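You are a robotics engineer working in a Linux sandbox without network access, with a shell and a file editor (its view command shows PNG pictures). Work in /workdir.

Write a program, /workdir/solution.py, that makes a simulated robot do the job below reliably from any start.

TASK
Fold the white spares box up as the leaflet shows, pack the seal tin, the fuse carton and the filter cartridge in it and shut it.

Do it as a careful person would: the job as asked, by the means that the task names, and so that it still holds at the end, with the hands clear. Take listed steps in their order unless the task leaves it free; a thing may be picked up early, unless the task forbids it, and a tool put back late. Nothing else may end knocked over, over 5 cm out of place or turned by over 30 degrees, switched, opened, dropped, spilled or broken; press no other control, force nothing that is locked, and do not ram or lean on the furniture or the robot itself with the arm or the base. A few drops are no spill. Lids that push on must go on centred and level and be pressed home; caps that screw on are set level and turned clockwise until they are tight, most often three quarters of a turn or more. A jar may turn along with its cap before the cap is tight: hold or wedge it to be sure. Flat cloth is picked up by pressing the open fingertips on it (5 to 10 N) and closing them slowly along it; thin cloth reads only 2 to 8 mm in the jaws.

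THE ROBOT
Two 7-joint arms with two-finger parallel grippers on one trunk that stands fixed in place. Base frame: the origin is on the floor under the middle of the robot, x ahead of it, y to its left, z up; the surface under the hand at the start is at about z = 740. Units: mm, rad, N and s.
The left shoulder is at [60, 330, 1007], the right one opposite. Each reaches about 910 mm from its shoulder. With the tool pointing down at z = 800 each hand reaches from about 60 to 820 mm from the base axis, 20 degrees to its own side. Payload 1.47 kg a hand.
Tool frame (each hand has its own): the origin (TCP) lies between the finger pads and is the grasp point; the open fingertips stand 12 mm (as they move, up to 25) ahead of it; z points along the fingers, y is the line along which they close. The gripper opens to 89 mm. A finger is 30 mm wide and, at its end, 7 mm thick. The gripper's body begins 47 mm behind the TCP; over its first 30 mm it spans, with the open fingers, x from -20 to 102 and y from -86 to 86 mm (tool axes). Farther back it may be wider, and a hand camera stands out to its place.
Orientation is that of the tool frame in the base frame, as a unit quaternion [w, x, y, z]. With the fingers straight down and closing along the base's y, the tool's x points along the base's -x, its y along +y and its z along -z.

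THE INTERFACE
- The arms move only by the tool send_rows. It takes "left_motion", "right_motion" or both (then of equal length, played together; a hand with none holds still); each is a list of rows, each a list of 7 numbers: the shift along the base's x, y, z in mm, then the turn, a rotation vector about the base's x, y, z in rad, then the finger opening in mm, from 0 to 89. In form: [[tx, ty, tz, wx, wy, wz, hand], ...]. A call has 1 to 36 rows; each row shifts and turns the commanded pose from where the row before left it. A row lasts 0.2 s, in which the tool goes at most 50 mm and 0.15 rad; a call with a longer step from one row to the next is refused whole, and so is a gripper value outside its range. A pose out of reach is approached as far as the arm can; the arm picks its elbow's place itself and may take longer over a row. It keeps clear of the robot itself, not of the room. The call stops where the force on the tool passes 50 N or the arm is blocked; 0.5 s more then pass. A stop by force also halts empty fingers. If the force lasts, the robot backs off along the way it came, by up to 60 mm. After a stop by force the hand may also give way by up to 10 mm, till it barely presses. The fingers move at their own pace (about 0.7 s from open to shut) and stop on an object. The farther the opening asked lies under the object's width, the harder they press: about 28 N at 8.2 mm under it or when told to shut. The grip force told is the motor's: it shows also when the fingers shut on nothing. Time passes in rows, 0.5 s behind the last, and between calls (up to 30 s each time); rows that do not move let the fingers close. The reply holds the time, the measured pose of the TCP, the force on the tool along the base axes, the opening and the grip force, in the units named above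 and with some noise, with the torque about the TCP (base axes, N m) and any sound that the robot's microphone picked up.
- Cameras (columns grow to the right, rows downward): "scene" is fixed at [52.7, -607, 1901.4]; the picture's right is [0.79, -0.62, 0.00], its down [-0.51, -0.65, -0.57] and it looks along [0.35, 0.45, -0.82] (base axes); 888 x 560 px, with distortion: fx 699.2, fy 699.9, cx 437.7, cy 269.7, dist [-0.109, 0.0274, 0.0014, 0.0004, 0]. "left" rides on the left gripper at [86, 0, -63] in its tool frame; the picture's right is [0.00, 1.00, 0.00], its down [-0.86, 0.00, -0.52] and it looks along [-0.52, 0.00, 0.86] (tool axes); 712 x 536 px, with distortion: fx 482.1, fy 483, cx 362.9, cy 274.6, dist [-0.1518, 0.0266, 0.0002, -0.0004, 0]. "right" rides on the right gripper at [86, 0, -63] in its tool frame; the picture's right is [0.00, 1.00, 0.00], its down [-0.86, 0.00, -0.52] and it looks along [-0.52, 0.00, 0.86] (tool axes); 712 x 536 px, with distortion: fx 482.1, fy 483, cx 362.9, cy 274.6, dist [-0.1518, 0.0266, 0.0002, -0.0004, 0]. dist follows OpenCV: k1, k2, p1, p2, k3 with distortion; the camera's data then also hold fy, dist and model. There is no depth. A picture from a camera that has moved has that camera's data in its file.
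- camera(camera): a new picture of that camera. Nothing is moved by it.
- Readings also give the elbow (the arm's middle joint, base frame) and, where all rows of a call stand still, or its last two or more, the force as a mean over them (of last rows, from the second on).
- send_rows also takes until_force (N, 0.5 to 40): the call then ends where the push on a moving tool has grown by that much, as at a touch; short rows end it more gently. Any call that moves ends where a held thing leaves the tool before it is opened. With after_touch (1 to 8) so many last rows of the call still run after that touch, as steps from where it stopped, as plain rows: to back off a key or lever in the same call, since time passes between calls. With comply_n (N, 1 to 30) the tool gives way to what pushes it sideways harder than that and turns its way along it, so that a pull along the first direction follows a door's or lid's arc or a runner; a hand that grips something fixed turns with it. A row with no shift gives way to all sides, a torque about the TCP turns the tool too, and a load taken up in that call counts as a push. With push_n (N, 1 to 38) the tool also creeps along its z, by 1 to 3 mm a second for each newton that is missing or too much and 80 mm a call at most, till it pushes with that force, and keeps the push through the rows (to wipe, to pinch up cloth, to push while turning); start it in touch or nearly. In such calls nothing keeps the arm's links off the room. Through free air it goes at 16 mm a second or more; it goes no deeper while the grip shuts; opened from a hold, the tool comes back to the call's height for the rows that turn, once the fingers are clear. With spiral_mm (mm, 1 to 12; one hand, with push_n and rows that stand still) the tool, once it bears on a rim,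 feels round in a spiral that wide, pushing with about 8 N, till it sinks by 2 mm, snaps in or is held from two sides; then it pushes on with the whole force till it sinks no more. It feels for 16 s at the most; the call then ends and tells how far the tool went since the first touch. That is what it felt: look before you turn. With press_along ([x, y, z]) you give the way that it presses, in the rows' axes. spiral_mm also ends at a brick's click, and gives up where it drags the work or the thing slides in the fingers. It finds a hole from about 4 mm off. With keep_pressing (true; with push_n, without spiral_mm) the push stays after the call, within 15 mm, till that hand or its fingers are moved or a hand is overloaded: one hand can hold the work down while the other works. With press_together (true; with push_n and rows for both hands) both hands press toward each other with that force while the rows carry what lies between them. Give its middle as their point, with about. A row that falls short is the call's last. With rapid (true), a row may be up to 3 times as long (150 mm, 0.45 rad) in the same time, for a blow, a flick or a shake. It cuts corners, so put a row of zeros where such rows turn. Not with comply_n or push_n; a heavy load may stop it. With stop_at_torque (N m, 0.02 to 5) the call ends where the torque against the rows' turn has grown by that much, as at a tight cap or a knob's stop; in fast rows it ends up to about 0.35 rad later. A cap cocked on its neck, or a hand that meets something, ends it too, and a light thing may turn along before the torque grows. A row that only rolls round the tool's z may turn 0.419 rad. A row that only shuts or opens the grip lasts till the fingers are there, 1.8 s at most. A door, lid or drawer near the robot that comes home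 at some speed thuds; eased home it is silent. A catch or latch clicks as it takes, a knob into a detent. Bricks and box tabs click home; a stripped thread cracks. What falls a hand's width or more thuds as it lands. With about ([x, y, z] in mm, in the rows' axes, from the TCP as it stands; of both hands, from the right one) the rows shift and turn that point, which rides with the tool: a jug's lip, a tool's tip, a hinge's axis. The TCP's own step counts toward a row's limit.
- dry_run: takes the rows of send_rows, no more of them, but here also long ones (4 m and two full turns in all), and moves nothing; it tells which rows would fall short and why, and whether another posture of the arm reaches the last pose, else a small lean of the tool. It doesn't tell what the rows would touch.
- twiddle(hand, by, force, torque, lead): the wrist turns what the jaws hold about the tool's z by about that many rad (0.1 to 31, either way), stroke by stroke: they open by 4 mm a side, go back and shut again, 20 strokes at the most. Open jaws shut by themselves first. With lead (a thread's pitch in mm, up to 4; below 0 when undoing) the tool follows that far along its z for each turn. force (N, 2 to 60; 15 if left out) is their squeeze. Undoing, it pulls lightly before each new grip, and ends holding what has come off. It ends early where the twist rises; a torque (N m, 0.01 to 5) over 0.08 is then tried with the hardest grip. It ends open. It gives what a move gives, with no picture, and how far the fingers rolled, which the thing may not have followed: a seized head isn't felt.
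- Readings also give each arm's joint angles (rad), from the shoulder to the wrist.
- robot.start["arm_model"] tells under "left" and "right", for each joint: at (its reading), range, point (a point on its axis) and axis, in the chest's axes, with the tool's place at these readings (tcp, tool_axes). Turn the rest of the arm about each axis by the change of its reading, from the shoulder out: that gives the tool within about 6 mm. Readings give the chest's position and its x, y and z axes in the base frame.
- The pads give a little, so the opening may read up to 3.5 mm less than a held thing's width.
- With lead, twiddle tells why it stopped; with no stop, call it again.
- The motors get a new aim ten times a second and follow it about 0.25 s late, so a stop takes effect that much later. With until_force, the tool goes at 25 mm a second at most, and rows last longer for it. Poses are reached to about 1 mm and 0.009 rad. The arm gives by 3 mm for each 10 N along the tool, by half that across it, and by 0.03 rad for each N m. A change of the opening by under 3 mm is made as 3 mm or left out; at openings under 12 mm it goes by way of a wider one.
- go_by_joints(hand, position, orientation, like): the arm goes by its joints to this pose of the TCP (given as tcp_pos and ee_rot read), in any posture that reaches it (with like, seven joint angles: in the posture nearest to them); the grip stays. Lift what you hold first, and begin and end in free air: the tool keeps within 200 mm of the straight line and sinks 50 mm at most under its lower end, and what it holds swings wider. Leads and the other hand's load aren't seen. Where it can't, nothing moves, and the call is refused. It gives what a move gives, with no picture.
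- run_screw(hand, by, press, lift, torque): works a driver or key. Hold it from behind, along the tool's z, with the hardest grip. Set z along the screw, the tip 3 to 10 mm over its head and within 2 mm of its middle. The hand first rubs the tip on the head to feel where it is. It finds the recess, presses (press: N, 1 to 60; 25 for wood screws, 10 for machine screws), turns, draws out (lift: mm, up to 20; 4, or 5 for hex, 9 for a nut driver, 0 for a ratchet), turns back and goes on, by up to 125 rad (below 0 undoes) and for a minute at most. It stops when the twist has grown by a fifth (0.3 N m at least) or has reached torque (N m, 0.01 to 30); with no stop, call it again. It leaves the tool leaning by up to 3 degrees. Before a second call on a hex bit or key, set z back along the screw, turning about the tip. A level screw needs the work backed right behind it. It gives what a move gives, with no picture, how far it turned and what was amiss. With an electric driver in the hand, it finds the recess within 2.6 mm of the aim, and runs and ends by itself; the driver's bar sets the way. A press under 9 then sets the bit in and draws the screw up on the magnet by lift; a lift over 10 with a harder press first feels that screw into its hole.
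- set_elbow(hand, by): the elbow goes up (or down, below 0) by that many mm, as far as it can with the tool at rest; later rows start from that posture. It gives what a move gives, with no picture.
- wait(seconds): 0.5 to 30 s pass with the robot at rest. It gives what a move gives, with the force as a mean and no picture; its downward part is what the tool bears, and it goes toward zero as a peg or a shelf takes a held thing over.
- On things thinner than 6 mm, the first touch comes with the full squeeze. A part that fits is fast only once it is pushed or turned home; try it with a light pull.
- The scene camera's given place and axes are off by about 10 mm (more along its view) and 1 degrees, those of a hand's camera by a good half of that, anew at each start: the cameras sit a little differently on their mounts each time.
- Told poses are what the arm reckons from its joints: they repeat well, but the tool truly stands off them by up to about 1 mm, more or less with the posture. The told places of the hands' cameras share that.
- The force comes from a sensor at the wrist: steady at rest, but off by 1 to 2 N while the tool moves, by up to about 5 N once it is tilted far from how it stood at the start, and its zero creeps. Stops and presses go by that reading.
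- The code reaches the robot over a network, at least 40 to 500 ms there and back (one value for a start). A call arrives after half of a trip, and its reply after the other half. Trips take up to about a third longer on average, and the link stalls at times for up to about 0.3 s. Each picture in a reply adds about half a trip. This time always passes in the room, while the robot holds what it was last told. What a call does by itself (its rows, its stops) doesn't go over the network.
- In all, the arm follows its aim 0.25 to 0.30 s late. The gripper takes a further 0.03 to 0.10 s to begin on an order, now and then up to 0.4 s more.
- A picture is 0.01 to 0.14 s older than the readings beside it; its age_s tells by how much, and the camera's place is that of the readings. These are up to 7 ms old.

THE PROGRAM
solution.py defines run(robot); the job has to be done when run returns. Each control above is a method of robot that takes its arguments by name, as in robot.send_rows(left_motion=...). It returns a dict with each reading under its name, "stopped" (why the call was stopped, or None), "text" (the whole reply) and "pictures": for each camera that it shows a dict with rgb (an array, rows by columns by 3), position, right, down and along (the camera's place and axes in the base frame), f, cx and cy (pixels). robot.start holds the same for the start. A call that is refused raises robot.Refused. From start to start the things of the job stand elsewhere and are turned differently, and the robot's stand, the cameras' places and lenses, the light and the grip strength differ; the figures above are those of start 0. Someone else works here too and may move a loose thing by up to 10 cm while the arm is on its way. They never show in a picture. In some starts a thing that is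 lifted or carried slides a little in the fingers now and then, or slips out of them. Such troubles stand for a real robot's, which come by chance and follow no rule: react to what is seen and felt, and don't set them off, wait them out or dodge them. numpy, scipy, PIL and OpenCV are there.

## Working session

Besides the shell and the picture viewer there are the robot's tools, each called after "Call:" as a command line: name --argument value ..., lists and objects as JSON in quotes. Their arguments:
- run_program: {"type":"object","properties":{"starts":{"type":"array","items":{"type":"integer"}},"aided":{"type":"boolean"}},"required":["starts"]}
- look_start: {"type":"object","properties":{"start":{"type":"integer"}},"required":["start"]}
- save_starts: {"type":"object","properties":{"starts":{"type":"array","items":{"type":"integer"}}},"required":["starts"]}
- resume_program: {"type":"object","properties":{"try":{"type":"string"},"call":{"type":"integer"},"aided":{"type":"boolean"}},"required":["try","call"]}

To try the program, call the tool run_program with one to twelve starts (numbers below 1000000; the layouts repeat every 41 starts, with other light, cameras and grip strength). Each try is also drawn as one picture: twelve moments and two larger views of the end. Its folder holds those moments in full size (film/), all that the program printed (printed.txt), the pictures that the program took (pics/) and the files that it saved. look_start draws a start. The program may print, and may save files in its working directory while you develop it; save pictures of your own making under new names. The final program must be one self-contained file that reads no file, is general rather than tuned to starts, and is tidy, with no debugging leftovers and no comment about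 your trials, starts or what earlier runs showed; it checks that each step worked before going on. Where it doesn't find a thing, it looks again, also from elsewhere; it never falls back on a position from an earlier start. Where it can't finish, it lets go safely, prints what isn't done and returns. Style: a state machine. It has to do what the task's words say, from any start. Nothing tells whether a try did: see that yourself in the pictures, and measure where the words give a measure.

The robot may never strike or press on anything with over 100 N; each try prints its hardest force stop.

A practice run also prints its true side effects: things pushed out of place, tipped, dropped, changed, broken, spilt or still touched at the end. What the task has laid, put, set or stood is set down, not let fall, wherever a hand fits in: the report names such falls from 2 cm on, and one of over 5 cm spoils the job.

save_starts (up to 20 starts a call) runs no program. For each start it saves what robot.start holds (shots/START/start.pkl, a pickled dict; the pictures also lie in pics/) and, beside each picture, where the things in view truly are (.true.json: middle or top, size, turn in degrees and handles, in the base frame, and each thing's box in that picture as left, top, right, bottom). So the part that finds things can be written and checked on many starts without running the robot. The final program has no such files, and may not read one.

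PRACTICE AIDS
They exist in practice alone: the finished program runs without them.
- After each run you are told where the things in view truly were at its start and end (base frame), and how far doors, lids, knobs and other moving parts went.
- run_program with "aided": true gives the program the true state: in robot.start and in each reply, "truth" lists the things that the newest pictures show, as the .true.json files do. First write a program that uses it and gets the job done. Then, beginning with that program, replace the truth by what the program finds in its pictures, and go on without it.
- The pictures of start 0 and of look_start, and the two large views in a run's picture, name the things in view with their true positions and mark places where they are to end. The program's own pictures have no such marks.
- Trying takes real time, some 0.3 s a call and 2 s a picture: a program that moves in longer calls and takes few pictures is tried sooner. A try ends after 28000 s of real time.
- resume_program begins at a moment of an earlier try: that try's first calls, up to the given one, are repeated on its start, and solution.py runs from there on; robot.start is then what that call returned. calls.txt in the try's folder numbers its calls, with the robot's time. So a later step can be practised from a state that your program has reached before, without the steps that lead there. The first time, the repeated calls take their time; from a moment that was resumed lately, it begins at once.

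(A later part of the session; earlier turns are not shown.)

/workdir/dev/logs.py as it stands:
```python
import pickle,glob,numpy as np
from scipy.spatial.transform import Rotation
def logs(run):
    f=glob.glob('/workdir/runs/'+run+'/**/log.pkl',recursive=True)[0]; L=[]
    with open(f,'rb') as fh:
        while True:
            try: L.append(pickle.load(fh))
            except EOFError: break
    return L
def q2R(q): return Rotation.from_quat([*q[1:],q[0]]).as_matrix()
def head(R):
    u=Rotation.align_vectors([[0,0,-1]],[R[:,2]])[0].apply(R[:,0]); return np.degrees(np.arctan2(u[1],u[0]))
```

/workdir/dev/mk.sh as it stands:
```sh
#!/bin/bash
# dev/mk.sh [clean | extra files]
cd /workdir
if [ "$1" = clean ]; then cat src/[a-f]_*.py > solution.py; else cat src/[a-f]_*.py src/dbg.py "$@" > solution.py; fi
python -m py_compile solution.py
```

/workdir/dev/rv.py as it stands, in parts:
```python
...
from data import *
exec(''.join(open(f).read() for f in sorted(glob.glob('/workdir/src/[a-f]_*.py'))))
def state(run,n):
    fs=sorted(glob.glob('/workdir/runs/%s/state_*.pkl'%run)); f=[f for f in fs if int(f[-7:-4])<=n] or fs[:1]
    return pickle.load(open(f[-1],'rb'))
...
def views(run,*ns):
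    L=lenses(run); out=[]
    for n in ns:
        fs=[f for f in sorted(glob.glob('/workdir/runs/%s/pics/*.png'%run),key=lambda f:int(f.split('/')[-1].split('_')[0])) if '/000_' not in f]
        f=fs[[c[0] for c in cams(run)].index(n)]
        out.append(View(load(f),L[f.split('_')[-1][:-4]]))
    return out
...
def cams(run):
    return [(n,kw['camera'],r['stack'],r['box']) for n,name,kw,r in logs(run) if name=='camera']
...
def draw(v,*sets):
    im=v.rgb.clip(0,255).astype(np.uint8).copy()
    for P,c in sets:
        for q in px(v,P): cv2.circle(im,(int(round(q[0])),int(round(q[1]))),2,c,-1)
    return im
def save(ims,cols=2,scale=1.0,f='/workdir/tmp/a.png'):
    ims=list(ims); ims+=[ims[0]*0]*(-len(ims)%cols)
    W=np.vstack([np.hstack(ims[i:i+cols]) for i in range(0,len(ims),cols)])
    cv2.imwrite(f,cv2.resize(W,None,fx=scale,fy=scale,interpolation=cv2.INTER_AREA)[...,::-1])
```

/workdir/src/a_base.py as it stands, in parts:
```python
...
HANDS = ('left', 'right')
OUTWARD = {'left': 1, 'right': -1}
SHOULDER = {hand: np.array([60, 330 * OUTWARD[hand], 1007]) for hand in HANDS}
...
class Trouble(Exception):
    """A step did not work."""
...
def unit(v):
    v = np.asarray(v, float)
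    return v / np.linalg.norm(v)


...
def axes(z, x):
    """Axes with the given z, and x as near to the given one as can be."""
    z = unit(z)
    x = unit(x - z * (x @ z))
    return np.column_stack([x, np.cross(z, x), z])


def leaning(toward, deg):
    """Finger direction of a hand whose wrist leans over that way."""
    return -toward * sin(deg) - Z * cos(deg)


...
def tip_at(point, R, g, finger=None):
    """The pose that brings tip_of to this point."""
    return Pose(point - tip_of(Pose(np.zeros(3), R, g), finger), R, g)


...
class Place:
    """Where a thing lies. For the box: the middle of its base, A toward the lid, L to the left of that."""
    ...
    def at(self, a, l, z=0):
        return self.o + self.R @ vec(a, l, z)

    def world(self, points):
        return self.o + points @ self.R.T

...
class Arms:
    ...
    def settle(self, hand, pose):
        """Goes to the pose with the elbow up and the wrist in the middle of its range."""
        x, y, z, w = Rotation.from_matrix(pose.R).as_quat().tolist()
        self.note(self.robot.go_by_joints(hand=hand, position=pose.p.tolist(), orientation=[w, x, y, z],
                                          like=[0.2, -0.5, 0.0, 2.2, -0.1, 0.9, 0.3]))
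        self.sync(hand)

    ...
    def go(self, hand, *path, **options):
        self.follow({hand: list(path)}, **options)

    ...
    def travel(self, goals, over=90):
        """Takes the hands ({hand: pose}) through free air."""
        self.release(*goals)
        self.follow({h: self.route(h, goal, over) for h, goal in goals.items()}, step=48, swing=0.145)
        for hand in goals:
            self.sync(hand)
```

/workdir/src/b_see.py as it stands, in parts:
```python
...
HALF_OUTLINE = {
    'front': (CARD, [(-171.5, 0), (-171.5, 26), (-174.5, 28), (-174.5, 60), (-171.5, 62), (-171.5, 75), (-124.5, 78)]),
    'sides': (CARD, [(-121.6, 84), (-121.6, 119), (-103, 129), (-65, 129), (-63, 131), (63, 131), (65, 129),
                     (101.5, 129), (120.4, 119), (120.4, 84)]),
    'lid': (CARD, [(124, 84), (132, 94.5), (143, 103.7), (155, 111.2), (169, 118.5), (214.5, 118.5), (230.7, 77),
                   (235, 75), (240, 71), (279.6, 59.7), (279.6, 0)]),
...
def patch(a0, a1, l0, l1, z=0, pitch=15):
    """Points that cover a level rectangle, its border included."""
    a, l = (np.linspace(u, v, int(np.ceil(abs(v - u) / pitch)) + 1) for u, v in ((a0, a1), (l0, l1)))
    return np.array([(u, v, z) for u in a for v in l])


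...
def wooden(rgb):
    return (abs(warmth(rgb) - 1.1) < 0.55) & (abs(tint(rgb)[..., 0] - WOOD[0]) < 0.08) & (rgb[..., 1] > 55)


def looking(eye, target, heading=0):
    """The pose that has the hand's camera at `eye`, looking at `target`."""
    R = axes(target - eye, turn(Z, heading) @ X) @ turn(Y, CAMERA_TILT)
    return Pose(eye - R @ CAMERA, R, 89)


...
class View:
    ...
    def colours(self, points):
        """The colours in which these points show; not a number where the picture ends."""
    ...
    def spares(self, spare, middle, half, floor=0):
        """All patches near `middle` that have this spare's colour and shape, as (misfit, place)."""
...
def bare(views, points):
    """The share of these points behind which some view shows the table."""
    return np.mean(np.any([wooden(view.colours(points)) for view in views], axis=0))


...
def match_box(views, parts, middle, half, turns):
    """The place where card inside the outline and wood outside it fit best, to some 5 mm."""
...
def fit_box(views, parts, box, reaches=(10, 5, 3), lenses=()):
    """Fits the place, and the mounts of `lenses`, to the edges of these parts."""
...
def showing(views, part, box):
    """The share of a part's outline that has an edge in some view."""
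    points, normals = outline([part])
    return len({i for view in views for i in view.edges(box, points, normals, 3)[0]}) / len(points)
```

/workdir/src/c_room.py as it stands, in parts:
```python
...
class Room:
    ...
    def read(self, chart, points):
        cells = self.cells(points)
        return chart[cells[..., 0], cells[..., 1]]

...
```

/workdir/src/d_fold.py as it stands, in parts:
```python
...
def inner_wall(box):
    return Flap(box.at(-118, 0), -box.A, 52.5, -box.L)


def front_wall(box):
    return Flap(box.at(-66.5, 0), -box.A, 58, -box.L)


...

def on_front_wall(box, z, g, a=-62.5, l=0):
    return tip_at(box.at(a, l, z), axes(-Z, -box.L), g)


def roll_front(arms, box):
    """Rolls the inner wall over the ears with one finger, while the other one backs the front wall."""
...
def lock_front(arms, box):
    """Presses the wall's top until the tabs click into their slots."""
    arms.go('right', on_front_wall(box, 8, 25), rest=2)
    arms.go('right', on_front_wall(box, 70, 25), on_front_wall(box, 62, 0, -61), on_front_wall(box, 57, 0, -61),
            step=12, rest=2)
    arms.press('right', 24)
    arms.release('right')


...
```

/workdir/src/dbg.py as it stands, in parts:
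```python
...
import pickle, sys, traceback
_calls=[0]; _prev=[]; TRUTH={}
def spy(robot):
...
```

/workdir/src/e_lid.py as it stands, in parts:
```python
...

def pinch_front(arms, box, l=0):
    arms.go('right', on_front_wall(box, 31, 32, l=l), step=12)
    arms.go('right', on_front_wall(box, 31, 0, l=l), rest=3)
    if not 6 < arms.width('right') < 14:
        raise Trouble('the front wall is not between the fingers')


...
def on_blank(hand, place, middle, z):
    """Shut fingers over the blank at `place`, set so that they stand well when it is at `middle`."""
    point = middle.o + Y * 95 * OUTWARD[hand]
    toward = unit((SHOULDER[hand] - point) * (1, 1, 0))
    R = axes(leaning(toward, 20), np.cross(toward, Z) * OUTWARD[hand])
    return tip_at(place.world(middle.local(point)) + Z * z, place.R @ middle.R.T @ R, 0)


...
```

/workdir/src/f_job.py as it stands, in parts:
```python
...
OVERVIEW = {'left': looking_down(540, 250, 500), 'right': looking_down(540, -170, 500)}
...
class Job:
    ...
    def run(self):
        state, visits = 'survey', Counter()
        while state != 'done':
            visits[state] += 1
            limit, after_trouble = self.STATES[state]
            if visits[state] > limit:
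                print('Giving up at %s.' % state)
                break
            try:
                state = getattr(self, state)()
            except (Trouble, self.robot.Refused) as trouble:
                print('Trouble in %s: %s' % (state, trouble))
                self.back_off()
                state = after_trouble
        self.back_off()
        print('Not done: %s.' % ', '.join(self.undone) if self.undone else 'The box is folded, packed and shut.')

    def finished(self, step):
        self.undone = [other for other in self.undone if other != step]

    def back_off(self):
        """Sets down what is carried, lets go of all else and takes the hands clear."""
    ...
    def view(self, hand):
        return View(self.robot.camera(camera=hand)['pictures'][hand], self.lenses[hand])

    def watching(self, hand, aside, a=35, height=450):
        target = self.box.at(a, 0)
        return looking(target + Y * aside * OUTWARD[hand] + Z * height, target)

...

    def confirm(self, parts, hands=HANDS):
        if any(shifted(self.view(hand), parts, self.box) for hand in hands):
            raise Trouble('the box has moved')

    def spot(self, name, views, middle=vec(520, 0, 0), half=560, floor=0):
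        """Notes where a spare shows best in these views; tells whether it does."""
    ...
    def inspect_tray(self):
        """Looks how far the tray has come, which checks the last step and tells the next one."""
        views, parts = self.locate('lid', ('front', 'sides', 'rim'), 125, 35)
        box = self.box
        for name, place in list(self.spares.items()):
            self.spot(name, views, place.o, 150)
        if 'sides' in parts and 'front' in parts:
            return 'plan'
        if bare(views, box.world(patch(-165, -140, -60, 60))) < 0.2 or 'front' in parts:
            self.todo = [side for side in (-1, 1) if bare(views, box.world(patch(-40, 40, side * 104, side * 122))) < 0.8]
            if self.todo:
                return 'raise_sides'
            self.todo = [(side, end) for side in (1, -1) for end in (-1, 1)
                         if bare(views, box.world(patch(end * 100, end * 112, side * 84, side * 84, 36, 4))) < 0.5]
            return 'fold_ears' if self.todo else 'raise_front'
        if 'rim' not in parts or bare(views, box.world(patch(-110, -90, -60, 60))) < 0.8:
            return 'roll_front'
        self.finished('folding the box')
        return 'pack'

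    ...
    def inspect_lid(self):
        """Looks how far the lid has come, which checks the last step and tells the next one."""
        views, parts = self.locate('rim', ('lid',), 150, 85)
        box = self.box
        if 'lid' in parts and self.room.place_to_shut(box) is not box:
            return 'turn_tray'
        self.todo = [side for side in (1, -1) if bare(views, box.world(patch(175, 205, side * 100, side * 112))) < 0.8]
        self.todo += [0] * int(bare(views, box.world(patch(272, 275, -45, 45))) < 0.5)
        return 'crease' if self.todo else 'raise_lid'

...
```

Call:
run_program --starts '[0,8]' --aided true

```text
start 0: the program ran to its end; ended at 623 s after 356 calls; force stops 0; side effects: none; picture: runs/048_start0/film.png
truly, at the start (base frame, mm): white spares box middle [449.0, 150.0, 741.0], turned -84.0 degrees; seal tin middle [550.0, -46.0, 750.0], turned 47.0 degrees; white spares box inside top [450.0, 151.0, 743.0], turned -84.0 degrees; fuse carton middle [438.0, -118.0, 750.0], turned -50.0 degrees; filter cartridge middle [510.0, -211.0, 750.0], turned -146.0 degrees; white spares box front wall middle [357.0, 141.0, 741.0], turned to -0.0 degrees (shut 90.0, open 0.0); white spares box left side middle [438.0, 257.0, 741.0], turned to -0.0 degrees (shut 90.0, open 0.0); white spares box back wall middle [540.0, 160.0, 741.0], turned to -0.0 degrees (shut 90.0, open 0.0); white spares box wall top middle [328.0, 138.0, 741.0], turned to -0.0 degrees (shut 90.0, open 0.0); white spares box right side middle [460.0, 44.0, 741.0], turned to -0.0 degrees (shut 90.0, open 0.0); white spares box left front ear middle [346.0, 247.0, 741.0], turned to -0.0 degrees (shut 90.0, open 0.0); white spares box inner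 wall middle [300.0, 135.0, 741.0], turned to -0.0 degrees (shut 90.0, open 0.0); white spares box right front ear middle [368.0, 35.0, 741.0], turned to -0.0 degrees (shut 90.0, open 0.0); white spares box left back ear middle [529.0, 266.0, 741.0], turned to 0.0 degrees (shut 90.0, open 0.0); white spares box right back ear middle [551.0, 53.0, 741.0], turned to 0.0 degrees (shut 90.0, open 0.0); white spares box lid middle [627.0, 169.0, 741.0], turned to -0.0 degrees (shut 90.0, open 0.0)
truly, at the end (base frame, mm): white spares box middle [600.0, 129.0, 742.0], turned -90.0 degrees; seal tin middle [550.0, -46.0, 750.0], turned 47.0 degrees; white spares box inside top [602.0, 129.0, 743.0], turned -90.0 degrees; fuse carton middle [438.0, -118.0, 750.0], turned -50.0 degrees; filter cartridge middle [510.0, -211.0, 750.0], turned -146.0 degrees; knurled piston nut middle [492.0, 513.0, 872.0], turned -90.0 degrees; follower plate middle [492.0, 513.0, 858.0], turned 90.0 degrees; new seal middle [492.0, 513.0, 847.0], turned 90.0 degrees; guide ring middle [492.0, 513.0, 834.0], turned 90.0 degrees; new seal middle [492.0, 513.0, 820.0], turned 90.0 degrees; worn seal middle [422.0, 388.0, 745.0], turned 90.0 degrees; grease tub middle [232.0, -520.0, 764.0], turned -90.0 degrees; worn seal middle [512.0, 388.0, 745.0], turned 90.0 degrees; care caddy middle [412.0, -645.0, 750.0], turned -90.0 degrees; white spares box left front ear middle [507.0, 224.0, 764.0], turned to -10.6 degrees (shut 90.0, open 0.0); oil bottle middle [232.0, -668.0, 785.0], turned -90.0 degrees
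truly, parts that move: white spares box front wall turns from 90 (shut) to 0 (open) degrees: -0 at the start, -0.1 to 81 on the way, 16.3 at the end; white spares box left side turns from 90 (shut) to 0 (open) degrees: -0 at the start, -0 to 146.5 on the way, 70.6 at the end; white spares box back wall turns from 90 (shut) to 0 (open) degrees: -0 at the start, -0.1 to 1.2 on the way, -0.1 at the end; white spares box wall top turns from 90 (shut) to 0 (open) degrees: -0 at the start, -0 to 80.8 on the way, 30.5 at the end; white spares box right side turns from 90 (shut) to 0 (open) degrees: -0 at the start, -0 to 145.1 on the way, 72.6 at the end; white spares box left front ear turns from 90 (shut) to 0 (open) degrees: -0 at the start, -26 to -0 on the way, -10.6 at the end; white spares box inner wall turns from 90 (shut) to 0 (open) degrees: -0 at the start, -0 to 22.6 on the way, 6.8 at the end; white spares box right front ear turns from 90 (shut) to 0 (open) degrees: -0 at the start, -22.1 to -0 on the way, -10.8 at the end
n inspect_tray: the box is not to be seen
inspect_tray #125 t254 err -148,22,6.2 
Trouble in inspect_tray: the box is not to be seen
inspect_tray #134 t269 err -148,22,6.2 
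Trouble in inspect_tray: the box is not to be seen
inspect_tray #143 t283 err -148,22,6.2 
Trouble in inspect_tray: the box is not to be seen
inspect_tray #152 t297 err -148,22,6.2 
Trouble in inspect_tray: the box is not to be seen
inspect_tray #161 t312 err -148,22,6.2 
Trouble in inspect_tray: the box is not to be seen
inspect_tray #170 t327 err -148,22,6.2 
Trouble in inspect_tray: the box is not to be seen
inspect_tray #179 t341 err -148,22,6.2 
Trouble in inspect_tray: the box is not to be seen
inspect_tray #188 t355 err -148,22,6.2 
Trouble in inspect_tray: the box is not to be seen
inspect_tray #197 t370 err -148,22,6.2 
Trouble in inspect_tray: the box is not to be seen
inspect_tray #206 t384 err -148,22,6.2 
Trouble in inspect_tray: the box is not to be seen
inspect_tray #215 t398 err -148,22,6.2 
Trouble in inspect_tray: the box is not to be seen
inspect_tray #224 t412 err -148,22,6.2 
Trouble in inspect_tray: the box is not to be seen
inspect_tray #233 t426 err -148,22,6.2 
Trouble in inspect_tray: the box is not to be seen
inspect_tray #242 t441 err -148,22,6.2 
Trouble in inspect_tray: the box is not to be seen
inspect_tray #251 t455 err -148,22,6.2 
Trouble in inspect_tray: the box is not to be seen
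inspect_tray #260 t469 err -148,22,6.2 
Trouble in inspect_tray: the box is not to be seen
inspect_tray #269 t483 err -148,22,6.2 
Trouble in inspect_tray: the box is not to be seen
inspect_tray #278 t497 err -148,22,6.2 
Trouble in inspect_tray: the box is not to be seen
inspect_tray #287 t511 err -148,22,6.2 
Trouble in inspect_tray: the box is not to be seen
inspect_tray #296 t525 err -148,22,6.2 
Trouble in inspect_tray: the box is not to be seen
inspect_tray #305 t540 err -148,22,6.2 
Trouble in inspect_tray: the box is not to be seen
inspect_tray #314 t554 err -148,22,6.2 
Trouble in inspect_tray: the box is not to be seen
inspect_tray #323 t568 err -148,22,6.2 
Trouble in inspect_tray: the box is not to be seen
inspect_tray #332 t582 err -148,22,6.2 
Trouble in inspect_tray: the box is not to be seen
inspect_tray #341 t597 err -148,22,6.2 
Trouble in inspect_tray: the box is not to be seen
inspect_tray #350 t611 err -148,22,6.2 
Trouble in inspect_tray: the box is not to be seen
Giving up at inspect_tray.
Not done: folding the box, packing the spares, shutting the lid.

start 8: the program ran to its end; ended at 623 s after 379 calls; force stops 1, the hardest at 50 N; side effects: none; picture: runs/048_start8/film.png
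truly, at the start (base frame, mm): white spares box middle [552.0, 152.0, 741.0], turned -106.0 degrees; seal tin middle [343.0, 33.0, 750.0], turned 160.0 degrees; white spares box inside top [553.0, 152.0, 743.0], turned -106.0 degrees; fuse carton middle [537.0, -150.0, 750.0], turned -18.0 degrees; filter cartridge middle [439.0, -26.0, 750.0], turned 116.0 degrees; white spares box front wall middle [463.0, 177.0, 741.0], turned to -0.0 degrees (shut 90.0, open 0.0); white spares box left front ear middle [492.0, 281.0, 741.0], turned to -0.0 degrees (shut 90.0, open 0.0); white spares box wall top middle [435.0, 185.0, 741.0], turned to -0.0 degrees (shut 90.0, open 0.0); white spares box inner wall middle [408.0, 193.0, 741.0], turned to -0.0 degrees (shut 90.0, open 0.0); white spares box left side middle [581.0, 256.0, 741.0], turned to -0.0 degrees (shut 90.0, open 0.0); white spares box right front ear middle [434.0, 75.0, 741.0], turned to -0.0 degrees (shut 90.0, open 0.0); worn seal middle [512.0, 388.0, 745.0], turned 90.0 degrees; worn seal middle [422.0, 388.0, 745.0], turned 90.0 degrees; white spares box right side middle [523.0, 49.0, 741.0], turned to -0.0 degrees (shut 90.0, open 0.0); white spares box back wall middle [640.0, 127.0, 741.0], turned to -0.0 degrees (shut 90.0, open 0.0); white spares box left back ear middle [669.0, 230.0, 741.0], turned to 0.0 degrees (shut 90.0, open 0.0)
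truly, at the end (base frame, mm): white spares box middle [581.0, 157.0, 742.0], turned -96.0 degrees; seal tin middle [346.0, -39.0, 750.0], turned 160.0 degrees; white spares box inside top [582.0, 157.0, 743.0], turned -96.0 degrees; fuse carton middle [537.0, -150.0, 750.0], turned -18.0 degrees; filter cartridge middle [439.0, -26.0, 750.0], turned 116.0 degrees; knurled piston nut middle [492.0, 513.0, 872.0], turned -90.0 degrees; follower plate middle [492.0, 513.0, 858.0], turned 90.0 degrees; new seal middle [492.0, 513.0, 847.0], turned 90.0 degrees; worn seal middle [422.0, 388.0, 745.0], turned 90.0 degrees; grease tub middle [232.0, -520.0, 764.0], turned -90.0 degrees; worn seal middle [512.0, 388.0, 745.0], turned 90.0 degrees; white spares box left front ear middle [498.0, 261.0, 763.0], turned to -9.0 degrees (shut 90.0, open 0.0); care caddy middle [412.0, -645.0, 750.0], turned -90.0 degrees; white spares box inner wall middle [446.0, 170.0, 781.0], turned to 6.4 degrees (shut 90.0, open 0.0); white spares box wall top middle [463.0, 168.0, 759.0], turned to 28.6 degrees (shut 90.0, open 0.0); oil bottle middle [232.0, -668.0, 785.0], turned -90.0 degrees
truly, parts that move: white spares box front wall turns from 90 (shut) to 0 (open) degrees: -0 at the start, -0.1 to 82.2 on the way, 17 at the end; white spares box left front ear turns from 90 (shut) to 0 (open) degrees: -0 at the start, -24.8 to 0.8 on the way, -9 at the end; white spares box wall top turns from 90 (shut) to 0 (open) degrees: -0 at the start, -0 to 78.6 on the way, 28.6 at the end; white spares box inner wall turns from 90 (shut) to 0 (open) degrees: -0 at the start, -0 to 22.7 on the way, 6.4 at the end; white spares box left side turns from 90 (shut) to 0 (open) degrees: -0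 at the start, -0 to 146.1 on the way, 66.1 at the end; white spares box right front ear turns from 90 (shut) to 0 (open) degrees: -0 at the start, -24.3 to 0.8 on the way, -10.4 at the end; white spares box right side turns from 90 (shut) to 0 (open) degrees: -0 at the start, -0 to 145.9 on the way, 69.7 at the end; white spares box back wall turns from 90 (shut) to 0 (open) degrees: -0 at the start, -0.2 to 0.6 on the way, -0.2 at the end
e
inspect_tray #128 t232 err 1,-0,-0.1 LS=77 @435,170,-4
raise_front #150 t276  FW=39 IW=9 LBE=-8 LS=66 RBE=-8 RFE=-11 RS=70 WT=38 @437,171,-4
inspect_tray #154 t283 err 2,-1,-0.3 @435,171,-4
roll_front #165 t308  FW=17 IW=6 LFE=-9 RFE=-10 WT=29 @581,157,-6
Trouble in roll_front: the right hand cannot reach there
inspect_tray #175 t324 err -144,13,1.7 
Trouble in inspect_tray: the box is not to be seen
inspect_tray #184 t338 err -144,13,1.7 
Trouble in inspect_tray: the box is not to be seen
inspect_tray #193 t352 err -144,13,1.7 
Trouble in inspect_tray: the box is not to be seen
inspect_tray #202 t367 err -144,13,1.7 
Trouble in inspect_tray: the box is not to be seen
inspect_tray #211 t381 err -144,13,1.7 
Trouble in inspect_tray: the box is not to be seen
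inspect_tray #220 t395 err -144,13,1.7 
Trouble in inspect_tray: the box is not to be seen
inspect_tray #229 t408 err -144,13,1.7 
Trouble in inspect_tray: the box is not to be seen
inspect_tray #238 t420 err -144,13,1.7 
Trouble in inspect_tray: the box is not to be seen
inspect_tray #247 t433 err -144,13,1.7 
Trouble in inspect_tray: the box is not to be seen
inspect_tray #256 t446 err -144,13,1.7 
Trouble in inspect_tray: the box is not to be seen
inspect_tray #265 t459 err -144,13,1.7 
Trouble in inspect_tray: the box is not to be seen
inspect_tray #274 t472 err -144,13,1.7 
Trouble in inspect_tray: the box is not to be seen
inspect_tray #283 t485 err -144,13,1.7 
Trouble in inspect_tray: the box is not to be seen
inspect_tray #292 t498 err -144,13,1.7 
Trouble in inspect_tray: the box is not to be seen
inspect_tray #301 t511 err -144,13,1.7 
Trouble in inspect_tray: the box is not to be seen
inspect_tray #310 t524 err -144,13,1.7 
Trouble in inspect_tray: the box is not to be seen
inspect_tray #319 t536 err -144,13,1.7 
Trouble in inspect_tray: the box is not to be seen
inspect_tray #328 t549 err -144,13,1.7 
Trouble in inspect_tray: the box is not to be seen
inspect_tray #337 t562 err -144,13,1.7 
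Trouble in inspect_tray: the box is not to be seen
inspect_tray #346 t574 err -144,13,1.7 
Trouble in inspect_tray: the box is not to be seen
inspect_tray #355 t587 err -144,13,1.7 
Trouble in inspect_tray: the box is not to be seen
inspect_tray #364 t600 err -144,13,1.7 
Trouble in inspect_tray: the box is not to be seen
inspect_tray #373 t613 err -144,13,1.7 
Trouble in inspect_tray: the box is not to be seen
Giving up at inspect_tray.
Not done: folding the box, packing the spares, shutting the lid.
```

```bash
cd /workdir && head -12 runs/048_start0/printed.txt | cut -c1-200; head -20 runs/048_start8/printed.txt | cut -c1-200; cat > dev/t.py <<'EOF'
exec(open('/workdir/dev/rv.py').read())
ims=[]; run='048_start0'
C=[c for c in cams(run) if 'locate' in c[2]][:6]
for n,h,st,b in C[:2]+C[4:6]:
    v,=views(run,n); box=Place(*state(run,n+1)['box'])
    Q=box.world(np.vstack([patch(end * 100, end * 112, side * 84, side * 84, 36, 4) for side in(1,-1) for end in(1,-1)]+[patch(-40, 40, side * 104, side * 122) for side in (1,-1)]+[patch(-165, -140, -60, 60)])); w=wooden(v.colours(Q))
    print(n,h,[round(showing([v],p,box),2) for p in HALF_OUTLINE])
    ims.append(draw(v,(Q,(0,0,255)),(Q[w],(255,0,0))))
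save(ims,2,1)
EOF
python dev/t.py
```

```text
survey #13 t31 err 0,0,0.0 @449,150,6
plan #13 t31  
raise_sides #46 t100  LBE=-10 LFE=-10 LS=79 RBE=-9 RFE=-9 RS=77 @449,151,6
inspect_tray #51 t107 err 0,1,0.3 
fold_ears #63 t134  LS=78 RBE=80 RS=78 @451,149,6
inspect_tray #68 t142 err 1,1,0.5 @450,149,6
raise_front #92 t191  FW=38 IW=9 LBE=-8 LFE=-12 LS=71 RS=63 WT=39 @453,149,6
inspect_tray #96 t198 err 1,1,0.2 RFE=-8 @451,150,6
roll_front #109 t230  FW=16 IW=7 LFE=-11 RBE=76 RFE=-11 RS=73 WT=30 @600,129,0
inspect_tray #116 t239 err -148,22,6.2 
Trouble in inspect_tray: the box is not to be seen
inspect_tray #125 t254 err -148,22,6.2 
survey #13 t29 err -1,-1,0.2 @552,152,-16
plan #13 t29  
make_room #23 t50  
inspect_tray #26 t53 err 0,-0,0.2 
plan #26 t53  
   STOP #37 stopped in row 9 (left hand): the force on the tool passed its limit at 50 N (the readings ['drag', 'slide_blank']
drag #37 t70  RBE=1 @500,170,-18
Trouble in drag: the arm was stopped stopped in row 9 (left hand): the force on the tool passed its limit at 50 N (the readings are from after the stop); the commanded pose is now the measured one
inspect_tray #44 t82 err 2,-1,-0.5 @500,171,-18
plan #44 t82  
drag #56 t104  @439,174,-9
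inspect_tray #59 t108 err 0,-1,-0.4 
plan #59 t108  
drag #70 t127  @425,171,-5
inspect_tray #73 t131 err 0,-1,0.5 
raise_sides #104 t190  LBE=-10 LFE=-10 LS=78 RBE=-9 RFE=-9 RS=77 @427,171,-4
inspect_tray #109 t197 err 1,-1,-0.1 @426,171,-4
raise_front #121 t217  FW=5 IW=12 WT=12 @427,171,-4
Trouble in raise_front: the right hand cannot reach there
inspect_tray #128 t232 err 1,-0,-0.1 LS=77 @435,170,-4
50 left [1.0, 0.1, 1.0, 0.0]
51 right [1.0, 0.07, 1.0, 0.0]
95 left [0.0, 0.23, 1.0, 0.0]
96 right [0.0, 0.11, 1.0, 0.0]
```

View /workdir/tmp/a.png

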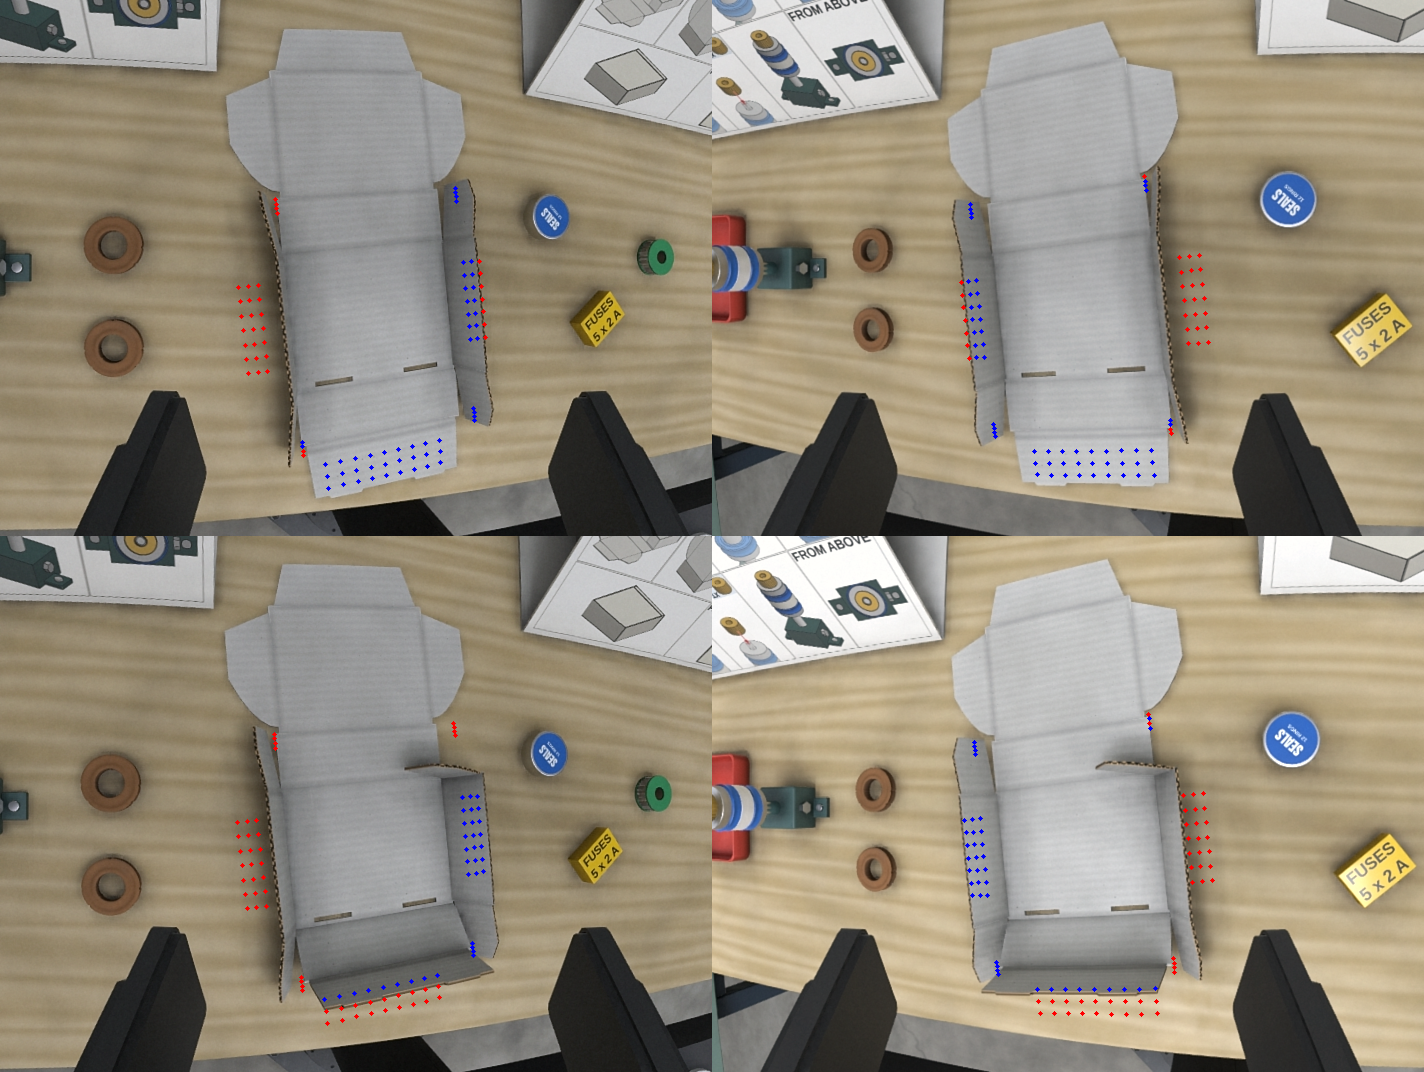

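```bash
cd /workdir && python dev/log.py 048_start8 27 72 | grep -v locate; python dev/log.py 048_start8 110 122; python - <<'EOF'
import sys; sys.path.insert(0,'/workdir/dev')
from logs import *
for n,name,kw,r in logs('048_start8'):
    if n in(37,121,165): print(n,{k:v for k,v in r.items() if 'reach' in k or 'joint' in k or 'elbow' in k or k=='stopped' or 'tcp' in k})
EOF
```

```text
27 t58 drag.travel |l -13,95,26 f=0,-0,0 w0.0 |r 12,-94,25 f=0,1,-0 w0.0   | 
30 t60 hold.shift |l -13,95,13 f=0,-0,-0 w0.0   | 
31 t61 hold.press |l -12,95,4 f=-5,-0,12 w0.0   | 
32 t63 hold.press |l -12,95,4 f=2,1,8 w0.0   | @553,152,-16
33 t64 hold.shift |r 13,-94,12 f=0,0,-0 w0.0   | 
34 t65 hold.press |r 13,-93,3 f=-3,-5,10 w0.0   | 
35 t67 hold.press |r 13,-93,3 f=2,3,7 w0.0   | 
36 t68 hold.press |r 13,-93,3 f=-2,-3,12 w0.0   | 
37 t70 drag.slide_blank |l -91,97,5 f=-0,-1,2 w0.0 |r -62,-92,4 f=0,0,0 w0.0 STOP  | RBE=1 @500,170,-18
38 t71 back_off.release |l -88,98,19 f=0,-0,-0 w0.0 |r -62,-90,18 f=1,-0,0 w0.0   | @500,171,-18
39 t76 back_off.travel |l -242,210,359 f=0,-0,-0 w88.8 |r -13,-598,360 f=1,0,-0 w88.8   | 
40 t77 back_off.settle |l -242,211,359 f=0,-0,-0 w88.8   | 
41 t78 back_off.settle |r -13,-598,359 f=1,0,0 w88.8   | 
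45 t88 drag.travel |l -15,94,25 f=-0,-0,-0 w0.0 |r 15,-94,25 f=0,0,0 w0.0   | 
48 t89 hold.shift |l -15,94,12 f=0,-0,-0 w0.0   | 
49 t91 hold.press |l -14,94,4 f=-6,-1,13 w0.0   | @501,171,-19
50 t92 hold.press |l -14,95,4 f=2,1,6 w0.0   | 
51 t93 hold.press |l -14,94,4 f=-1,-2,12 w0.0   | 
52 t94 hold.shift |r 15,-95,12 f=0,0,0 w0.0   | 
53 t96 hold.press |r 15,-94,3 f=-1,-4,10 w0.0   | 
54 t98 hold.press |r 15,-94,3 f=1,0,8 w0.0   | 
55 t102 drag.slide_blank |l -122,58,4 f=4,2,12 w0.0 |r -34,-111,3 f=3,1,8 w0.0   | @442,173,-10
56 t104 slide_blank.release |l -126,57,12 f=0,-1,-0 w0.0 |r -37,-112,10 f=1,0,0 w0.0   | @439,174,-9
60 t113 drag.travel |l -7,94,25 f=0,-0,-0 w0.0 |r 7,-95,24 f=1,0,0 w0.0   | 
63 t115 hold.shift |l -8,94,12 f=0,-0,-0 w0.0   | 
64 t116 hold.press |l -8,95,4 f=-4,1,16 w0.0   | 
65 t118 hold.press |l -8,95,4 f=1,-1,8 w0.0   | 
66 t119 hold.shift |r 8,-94,11 f=0,0,0 w0.0   | 
67 t120 hold.press |r 8,-94,3 f=-2,-4,10 w0.0   | 
68 t122 hold.press |r 8,-94,3 f=1,0,8 w0.0   | 
69 t126 drag.slide_blank |l -43,86,4 f=5,0,10 w0.0 |r 1,-98,3 f=2,-0,9 w0.0   | @426,172,-5
70 t127 slide_blank.release |l -46,85,14 f=-0,-1,-1 w0.0 |r 1,-99,10 f=1,-0,0 w0.0   | @425,171,-5
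110 t203 raise_front.travel |l 31,0,28 f=0,-1,0 w0.0 |r -153,-0,27 f=0,0,0 w44.4   | 
113 t204 hold.shift |l 31,0,15 f=0,-1,0 w0.0   | 
114 t206 hold.press |l 32,1,3 f=-6,2,24 w0.0   | @427,171,-4
115 t207 hold.press |l 32,1,3 f=2,-0,26 w0.0   | 
116 t208 raise_front.lift_flap |r -154,-1,5 f=0,-0,-0 w44.4   | 
117 t211 lift_flap.touch |r -154,-1,1 f=0,-0,0 w44.4 STOP  | 
118 t212 lift_flap.shift |r -153,-1,1 f=-10,-3,2 w46.0   | 
119 t213 bear_on.shift |r -153,-1,1 f=-9,-3,3 w46.0   | 
120 t214 bear_on.shift |r -153,-1,1 f=-8,-3,3 w45.6   | 
121 t217 lift_flap.roll_up |r -143,-1,35 f=-9,-2,2 w46.4   | FW=5 IW=12 WT=12
122 t218 back_off.release |l 32,0,15 f=0,-1,0 w0.0   | LS=77 @435,170,-4
37 {'stopped': 'stopped in row 9 (left hand): the force on the tool passed its limit at 50 N (the readings are from after the stop); the commanded pose is now the measured one', 'left_tcp_pos': [483.0, 271.8, 767.8], 'left_joint angles': [-0.3, 0.213, 0.361, 2.688, -0.175, -0.096, 1.48], 'left_elbow': [171.0, 345.1, 1283.0], 'right_tcp_pos': [460.5, 74.8, 767.2], 'right_joint angles': [0.569, 0.511, 0.178, 2.119, -0.688, 0.202, 2.335], 'right_elbow': [214.0, -219.9, 1236.9], "left joints allow a turn about the tool's z of": [5.585, -2.618], "right joints allow a turn about the tool's z of": [2.094, -5.76]}
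121 {'stopped': None, 'left_tcp_pos': [471.0, 167.9, 764.5], 'left_joint angles': [0.105, 1.271, 0.546, 0.922, 2.794, -1.532, -1.127], 'left_elbow': [349.2, 271.9, 1051.1], 'right_tcp_pos': [278.6, 180.4, 798.0], 'right_joint angles': [1.443, 0.487, -0.23, 1.95, -0.202, 0.667, 3.035], 'right_elbow': [95.0, -151.1, 1242.1], 'right hand out of reach, approached as far as the arm can': 'row 9 (row 9: the arm would meet the other arm; short by 4.0 mm and 0.017 rad)', "right joints allow a turn about the tool's z of": [0.0, -6.283]}
165 {'stopped': None, 'left_tcp_pos': [509.2, 165.0, 770.7], 'left_joint angles': [0.511, 0.506, -0.202, 1.939, 0.199, 0.969, 0.115], 'left_elbow': [227.8, 248.0, 1238.2], 'right_tcp_pos': [374.0, 175.3, 819.1], 'right_joint angles': [1.487, 0.668, -0.579, 1.662, 0.429, 0.942, 2.393], 'right_elbow': [106.9, -117.1, 1210.0], 'right hand out of reach, approached as far as the arm can': 'row 5 (row 5: the arm would meet the other arm; short by 5.0 mm and 0.0 rad)', "right joints allow a turn about the tool's z of": [0.873, -0.349]}
```

```bash
cd /workdir && python - <<'EOF'
def sub(p,*pairs):
    p='/workdir/src/'+p; s=open(p).read()
    for a,b in zip(pairs[::2],pairs[1::2]):
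        assert s.count(a)==1,(p,a,s.count(a)); s=s.replace(a,b)
    open(p,'w').write(s)
open('/workdir/dev/ed.py','w').write('''def sub(p,*pairs):
    p='/workdir/src/'+p; s=open(p).read()
    for a,b in zip(pairs[::2],pairs[1::2]):
        assert s.count(a)==1,(p,a,s.count(a)); s=s.replace(a,b)
    open(p,'w').write(s)
def between(p,a,b,new):
    p='/workdir/src/'+p; s=open(p).read()
    assert s.count(a)==1,(p,a,s.count(a))
    i=s.index(a); j=s.index(b,i+1) if b else len(s)
    open(p,'w').write(s[:i]+new+s[j:])
''')
exec(open('/workdir/dev/ed.py').read())
sub('e_lid.py',"""    point = middle.o + Y * 95 * OUTWARD[hand]
    toward = unit((SHOULDER[hand] - point) * (1, 1, 0))
    R = axes(leaning(toward, 20), np.cross(toward, Z) * OUTWARD[hand])
""","""    point = middle.o + Y * 108 * OUTWARD[hand]
    reach = (point - SHOULDER[hand]) * (1, 1, 0)
    R = axes(leaning(-unit(reach), np.interp(np.linalg.norm(reach), [540, 700], [0, 20])), reach)
""")
sub('d_fold.py',"-box.A, 52.5, -box.L)","-box.A, 52.5, box.L)","-box.A, 58, -box.L)","-box.A, 58, box.L)",
'''def on_front_wall(box, z, g, a=-62.5, l=0):
    return tip_at(box.at(a, l, z), axes(-Z, -box.L), g)


''','',
"""    arms.go('right', on_front_wall(box, 8, 25), rest=2)
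    arms.go('right', on_front_wall(box, 70, 25), on_front_wall(box, 62, 0, -61), on_front_wall(box, 57, 0, -61),
            step=12, rest=2)
""","""    for path in ([(-62.5, 8, 25)], [(-62.5, 70, 25), (-61, 62, 0), (-61, 57, 0)]):
        arms.go('right', *(tip_at(box.at(a, 0, z), axes(-Z, box.L), g) for a, z, g in path), step=12, rest=2)
""")
sub('e_lid.py',"def pinch_front(",'''def on_front_wall(box, z, g, l=0):
    return tip_at(box.at(-62.5, l, z), axes(-Z, -box.L), g)


def pinch_front(''')
between('f_job.py',"    def watching(","    def confirm(",'''    def watching(self, hand, aside, eye=35, target=35):
        return looking(self.box.at(eye, 0, 450) + Y * aside * OUTWARD[hand], self.box.at(target, 0))

    def locate(self, sure, maybe, aside, eye, target):
        """Finds the box by a part that is sure to show; gives both hands' views and which other parts show too."""
        for goals, half in (({h: self.watching(h, aside, eye, target) for h in HANDS}, 140), (OVERVIEW, 280)):
            self.arms.travel(goals, over=130)
            for hand in HANDS:
                self.arms.settle(hand, goals[hand])
            views = [self.view(hand) for hand in HANDS]
            box = fit_box(views, [sure], self.box, (14, 7, 3))
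            if showing(views, sure, box) < 0.7:
                box = match_box(views, [sure], self.box.o, half, self.box.deg + np.arange(-48, 49, 3))
                box = fit_box(views, [sure], box, (14, 7, 3))
            if showing(views, sure, box) < 0.7:
                continue
            parts = [part for part in maybe if showing(views, part, box) > 0.6]
            expected, self.box = self.box, fit_box(views, [sure, *parts], box, (4, 3))
            if goals is OVERVIEW or np.linalg.norm(self.box.o - expected.o) > 40:
                raise Trouble('the box is not where it was left')
            return views, parts
        raise Trouble('the box is not to be seen')

''')
between('f_job.py',"        views, parts = self.locate('lid', (","        self.finished('folding the box')",'''        views, parts = self.locate('lid', ('front', 'sides', 'rim'), 125, -70, 35)
        box, across = self.box, {-1: views[:1], 1: views[1:]}
        for name, place in list(self.spares.items()):
            self.spot(name, views, place.o, 150)
        if bare(views, box.world(patch(-138, -130, -60, 60))) < 0.3:
            self.todo = [side for side in (-1, 1) if bare(views, box.world(patch(-40, 40, side * 104, side * 122))) < 0.8]
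            if self.todo:
                return 'plan' if len(self.todo) == 2 else 'raise_sides'
            self.todo = [(side, end) for side in (1, -1) for end in (-1, 1)
                         if bare(across[side], box.world(patch(end * 96, end * 106, side * 85, side * 85, 30, 2))) < 0.6]
            return 'fold_ears' if self.todo else 'raise_front'
        if 'rim' not in parts or bare(views, box.world(patch(-110, -90, -60, 60))) < 0.8:
            return 'roll_front'
''')
sub('f_job.py',"self.locate('rim', ('lid',), 150, 85)","self.locate('rim', ('lid',), 150, 85, 85)",
"""        state, visits = 'survey', Counter()
        while state != 'done':
            visits[state] += 1
            limit, after_trouble = self.STATES[state]
            if visits[state] > limit:""","""        state, visits, troubles = 'survey', Counter(), Counter()
        while state != 'done':
            visits[state] += 1
            limit, after_trouble = self.STATES[state]
            if visits[state] > limit or troubles[state] > 4:""",
"""                self.back_off()
                state = after_trouble""","""                troubles[state] += 1
                self.back_off()
                state = after_trouble""")
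sub('dbg.py',"_calls=[0];","_print=print\ndef print(*a):\n    with open('dbg.txt','a') as fh: _print(*a,file=fh)\n    if str(a[0]).startswith(('Not done','The box is')): _print(*a)\n_calls=[0];")
EOF
dev/mk.sh; cat > dev/sum.sh <<'EOF'
#!/bin/bash
# dev/sum.sh RUNNUMBER [maxlines]
for d in /workdir/runs/$1_*; do echo "== $(basename $d)"; grep -v '^plan' $d/dbg.txt | cut -c1-${3:-170} | head -${2:-40}; done
EOF
chmod +x dev/sum.sh
```

```text
(no output)
```

Call:
run_program --starts '[0,8]' --aided true

```text
start 0: the program ran to its end; ended at 724 s after 362 calls; force stops 0; side effects: none; picture: runs/049_start0/film.png
truly, at the start (base frame, mm): white spares box middle [449.0, 150.0, 741.0], turned -84.0 degrees; seal tin middle [550.0, -46.0, 750.0], turned 47.0 degrees; white spares box inside top [450.0, 151.0, 743.0], turned -84.0 degrees; fuse carton middle [438.0, -118.0, 750.0], turned -50.0 degrees; filter cartridge middle [510.0, -211.0, 750.0], turned -146.0 degrees; white spares box front wall middle [357.0, 141.0, 741.0], turned to -0.0 degrees (shut 90.0, open 0.0); white spares box left side middle [438.0, 257.0, 741.0], turned to -0.0 degrees (shut 90.0, open 0.0); white spares box back wall middle [540.0, 160.0, 741.0], turned to -0.0 degrees (shut 90.0, open 0.0); white spares box wall top middle [328.0, 138.0, 741.0], turned to -0.0 degrees (shut 90.0, open 0.0); white spares box right side middle [460.0, 44.0, 741.0], turned to -0.0 degrees (shut 90.0, open 0.0); white spares box left front ear middle [346.0, 247.0, 741.0], turned to -0.0 degrees (shut 90.0, open 0.0); white spares box inner wall middle [300.0, 135.0, 741.0], turned to -0.0 degrees (shut 90.0, open 0.0); white spares box right front ear middle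 [368.0, 35.0, 741.0], turned to -0.0 degrees (shut 90.0, open 0.0); white spares box left back ear middle [529.0, 266.0, 741.0], turned to 0.0 degrees (shut 90.0, open 0.0); white spares box right back ear middle [551.0, 53.0, 741.0], turned to 0.0 degrees (shut 90.0, open 0.0); white spares box lid middle [627.0, 169.0, 741.0], turned to -0.0 degrees (shut 90.0, open 0.0)
truly, at the end (base frame, mm): white spares box middle [459.0, 21.0, 742.0], turned -1.0 degrees; seal tin middle [425.0, 9.0, 753.0], turned 136.0 degrees; white spares box inside top [459.0, 23.0, 743.0], turned -1.0 degrees; fuse carton middle [460.0, 59.0, 753.0], turned -1.0 degrees; filter cartridge middle [495.0, 7.0, 753.0], turned -56.0 degrees; knurled piston nut middle [492.0, 513.0, 872.0], turned -90.0 degrees; follower plate middle [492.0, 513.0, 858.0], turned 90.0 degrees; new seal middle [492.0, 513.0, 847.0], turned 90.0 degrees; guide ring middle [492.0, 513.0, 834.0], turned 90.0 degrees; new seal middle [492.0, 513.0, 820.0], turned 90.0 degrees; worn seal middle [422.0, 388.0, 745.0], turned 90.0 degrees; grease tub middle [232.0, -520.0, 764.0], turned -90.0 degrees; white spares box lid flap middle [461.0, 275.0, 758.0], turned to 50.6 degrees (shut 90.0, open 0.0); worn seal middle [512.0, 388.0, 745.0], turned 90.0 degrees; care caddy middle [412.0, -645.0, 750.0], turned -90.0 degrees; white spares box left lid wing middle [365.0, 204.0, 745.0], turned to 11.5 degrees (shut 90.0, open 0.0)
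truly, parts that move: white spares box front wall turns from 90 (shut) to 0 (open) degrees: -0 at the start, -0.1 to 90.5 on the way, 89.4 at the end; white spares box left side turns from 90 (shut) to 0 (open) degrees: -0 at the start, -0 to 146.3 on the way, 89.2 at the end; white spares box back wall turns from 90 (shut) to 0 (open) degrees: -0 at the start, -0.2 to 1.9 on the way, -0 at the end; white spares box wall top turns from 90 (shut) to 0 (open) degrees: -0 at the start, -0 to 97.5 on the way, 89.3 at the end; white spares box right side turns from 90 (shut) to 0 (open) degrees: -0 at the start, -0 to 145.6 on the way, 91.3 at the end; white spares box left front ear turns from 90 (shut) to 0 (open) degrees: -0 at the start, -25.2 to 154.8 on the way, 89.6 at the end; white spares box inner wall turns from 90 (shut) to 0 (open) degrees: -0 at the start, -0 to 110.1 on the way, 89.9 at the end; white spares box right front ear turns from 90 (shut) to 0 (open) degrees: -0 at the start, -23.3 to 154.3 on the way, 89.6 at the end
Not done: shutting the lid.

start 8: the program ran to its end; ended at 682 s after 379 calls; force stops 1, the hardest at 50 N; side effects: none; picture: runs/049_start8/film.png
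truly, at the start (base frame, mm): white spares box middle [552.0, 152.0, 741.0], turned -106.0 degrees; seal tin middle [343.0, 33.0, 750.0], turned 160.0 degrees; white spares box inside top [553.0, 152.0, 743.0], turned -106.0 degrees; fuse carton middle [537.0, -150.0, 750.0], turned -18.0 degrees; filter cartridge middle [439.0, -26.0, 750.0], turned 116.0 degrees; white spares box front wall middle [463.0, 177.0, 741.0], turned to -0.0 degrees (shut 90.0, open 0.0); white spares box left front ear middle [492.0, 281.0, 741.0], turned to -0.0 degrees (shut 90.0, open 0.0); white spares box wall top middle [435.0, 185.0, 741.0], turned to -0.0 degrees (shut 90.0, open 0.0); white spares box inner wall middle [408.0, 193.0, 741.0], turned to -0.0 degrees (shut 90.0, open 0.0); white spares box left side middle [581.0, 256.0, 741.0], turned to -0.0 degrees (shut 90.0, open 0.0); white spares box right front ear middle [434.0, 75.0, 741.0], turned to -0.0 degrees (shut 90.0, open 0.0); worn seal middle [512.0, 388.0, 745.0], turned 90.0 degrees; worn seal middle [422.0, 388.0, 745.0], turned 90.0 degrees; white spares box right side middle [523.0, 49.0, 741.0], turned to -0.0 degrees (shut 90.0, open 0.0); white spares box back wall middle [640.0, 127.0, 741.0], turned to -0.0 degrees (shut 90.0, open 0.0); white spares box left back ear middle [669.0, 230.0, 741.0], turned to 0.0 degrees (shut 90.0, open 0.0)
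truly, at the end (base frame, mm): white spares box middle [447.0, 22.0, 741.0], turned 0.0 degrees; seal tin middle [414.0, 11.0, 753.0], turned -110.0 degrees; white spares box inside top [447.0, 24.0, 743.0], turned 0.0 degrees; fuse carton middle [446.0, 56.0, 753.0], turned 0.0 degrees; filter cartridge middle [483.0, 8.0, 753.0], turned -154.0 degrees; knurled piston nut middle [492.0, 513.0, 872.0], turned -90.0 degrees; follower plate middle [492.0, 513.0, 858.0], turned 90.0 degrees; new seal middle [492.0, 513.0, 847.0], turned 90.0 degrees; guide ring middle [492.0, 513.0, 834.0], turned 90.0 degrees; new seal middle [492.0, 513.0, 820.0], turned 90.0 degrees; worn seal middle [422.0, 388.0, 745.0], turned 90.0 degrees; grease tub middle [232.0, -520.0, 764.0], turned -90.0 degrees; worn seal middle [512.0, 388.0, 745.0], turned 90.0 degrees; white spares box lid flap middle [447.0, 284.0, 742.0], turned to 0.0 degrees (shut 90.0, open 0.0); care caddy middle [412.0, -645.0, 750.0], turned -90.0 degrees; white spares box left lid wing middle [351.0, 205.0, 742.0], turned to 0.1 degrees (shut 90.0, open 0.0)
truly, parts that move: white spares box front wall turns from 90 (shut) to 0 (open) degrees: -0 at the start, -0.1 to 90.5 on the way, 89.4 at the end; white spares box left front ear turns from 90 (shut) to 0 (open) degrees: -0 at the start, -25.4 to 153.6 on the way, 89.6 at the end; white spares box wall top turns from 90 (shut) to 0 (open) degrees: -0 at the start, -0 to 97.4 on the way, 90.6 at the end; white spares box inner wall turns from 90 (shut) to 0 (open) degrees: -0 at the start, -0 to 109.4 on the way, 88.6 at the end; white spares box left side turns from 90 (shut) to 0 (open) degrees: -0 at the start, -0 to 146.3 on the way, 89.4 at the end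; white spares box right front ear turns from 90 (shut) to 0 (open) degrees: -0 at the start, -24.3 to 154.7 on the way, 89.6 at the end; white spares box right side turns from 90 (shut) to 0 (open) degrees: -0 at the start, -0.1 to 146 on the way, 91.4 at the end; white spares box back wall turns from 90 (shut) to 0 (open) degrees: -0 at the start, -0 to 0.6 on the way, 0 at the end
Not done: shutting the lid.
```

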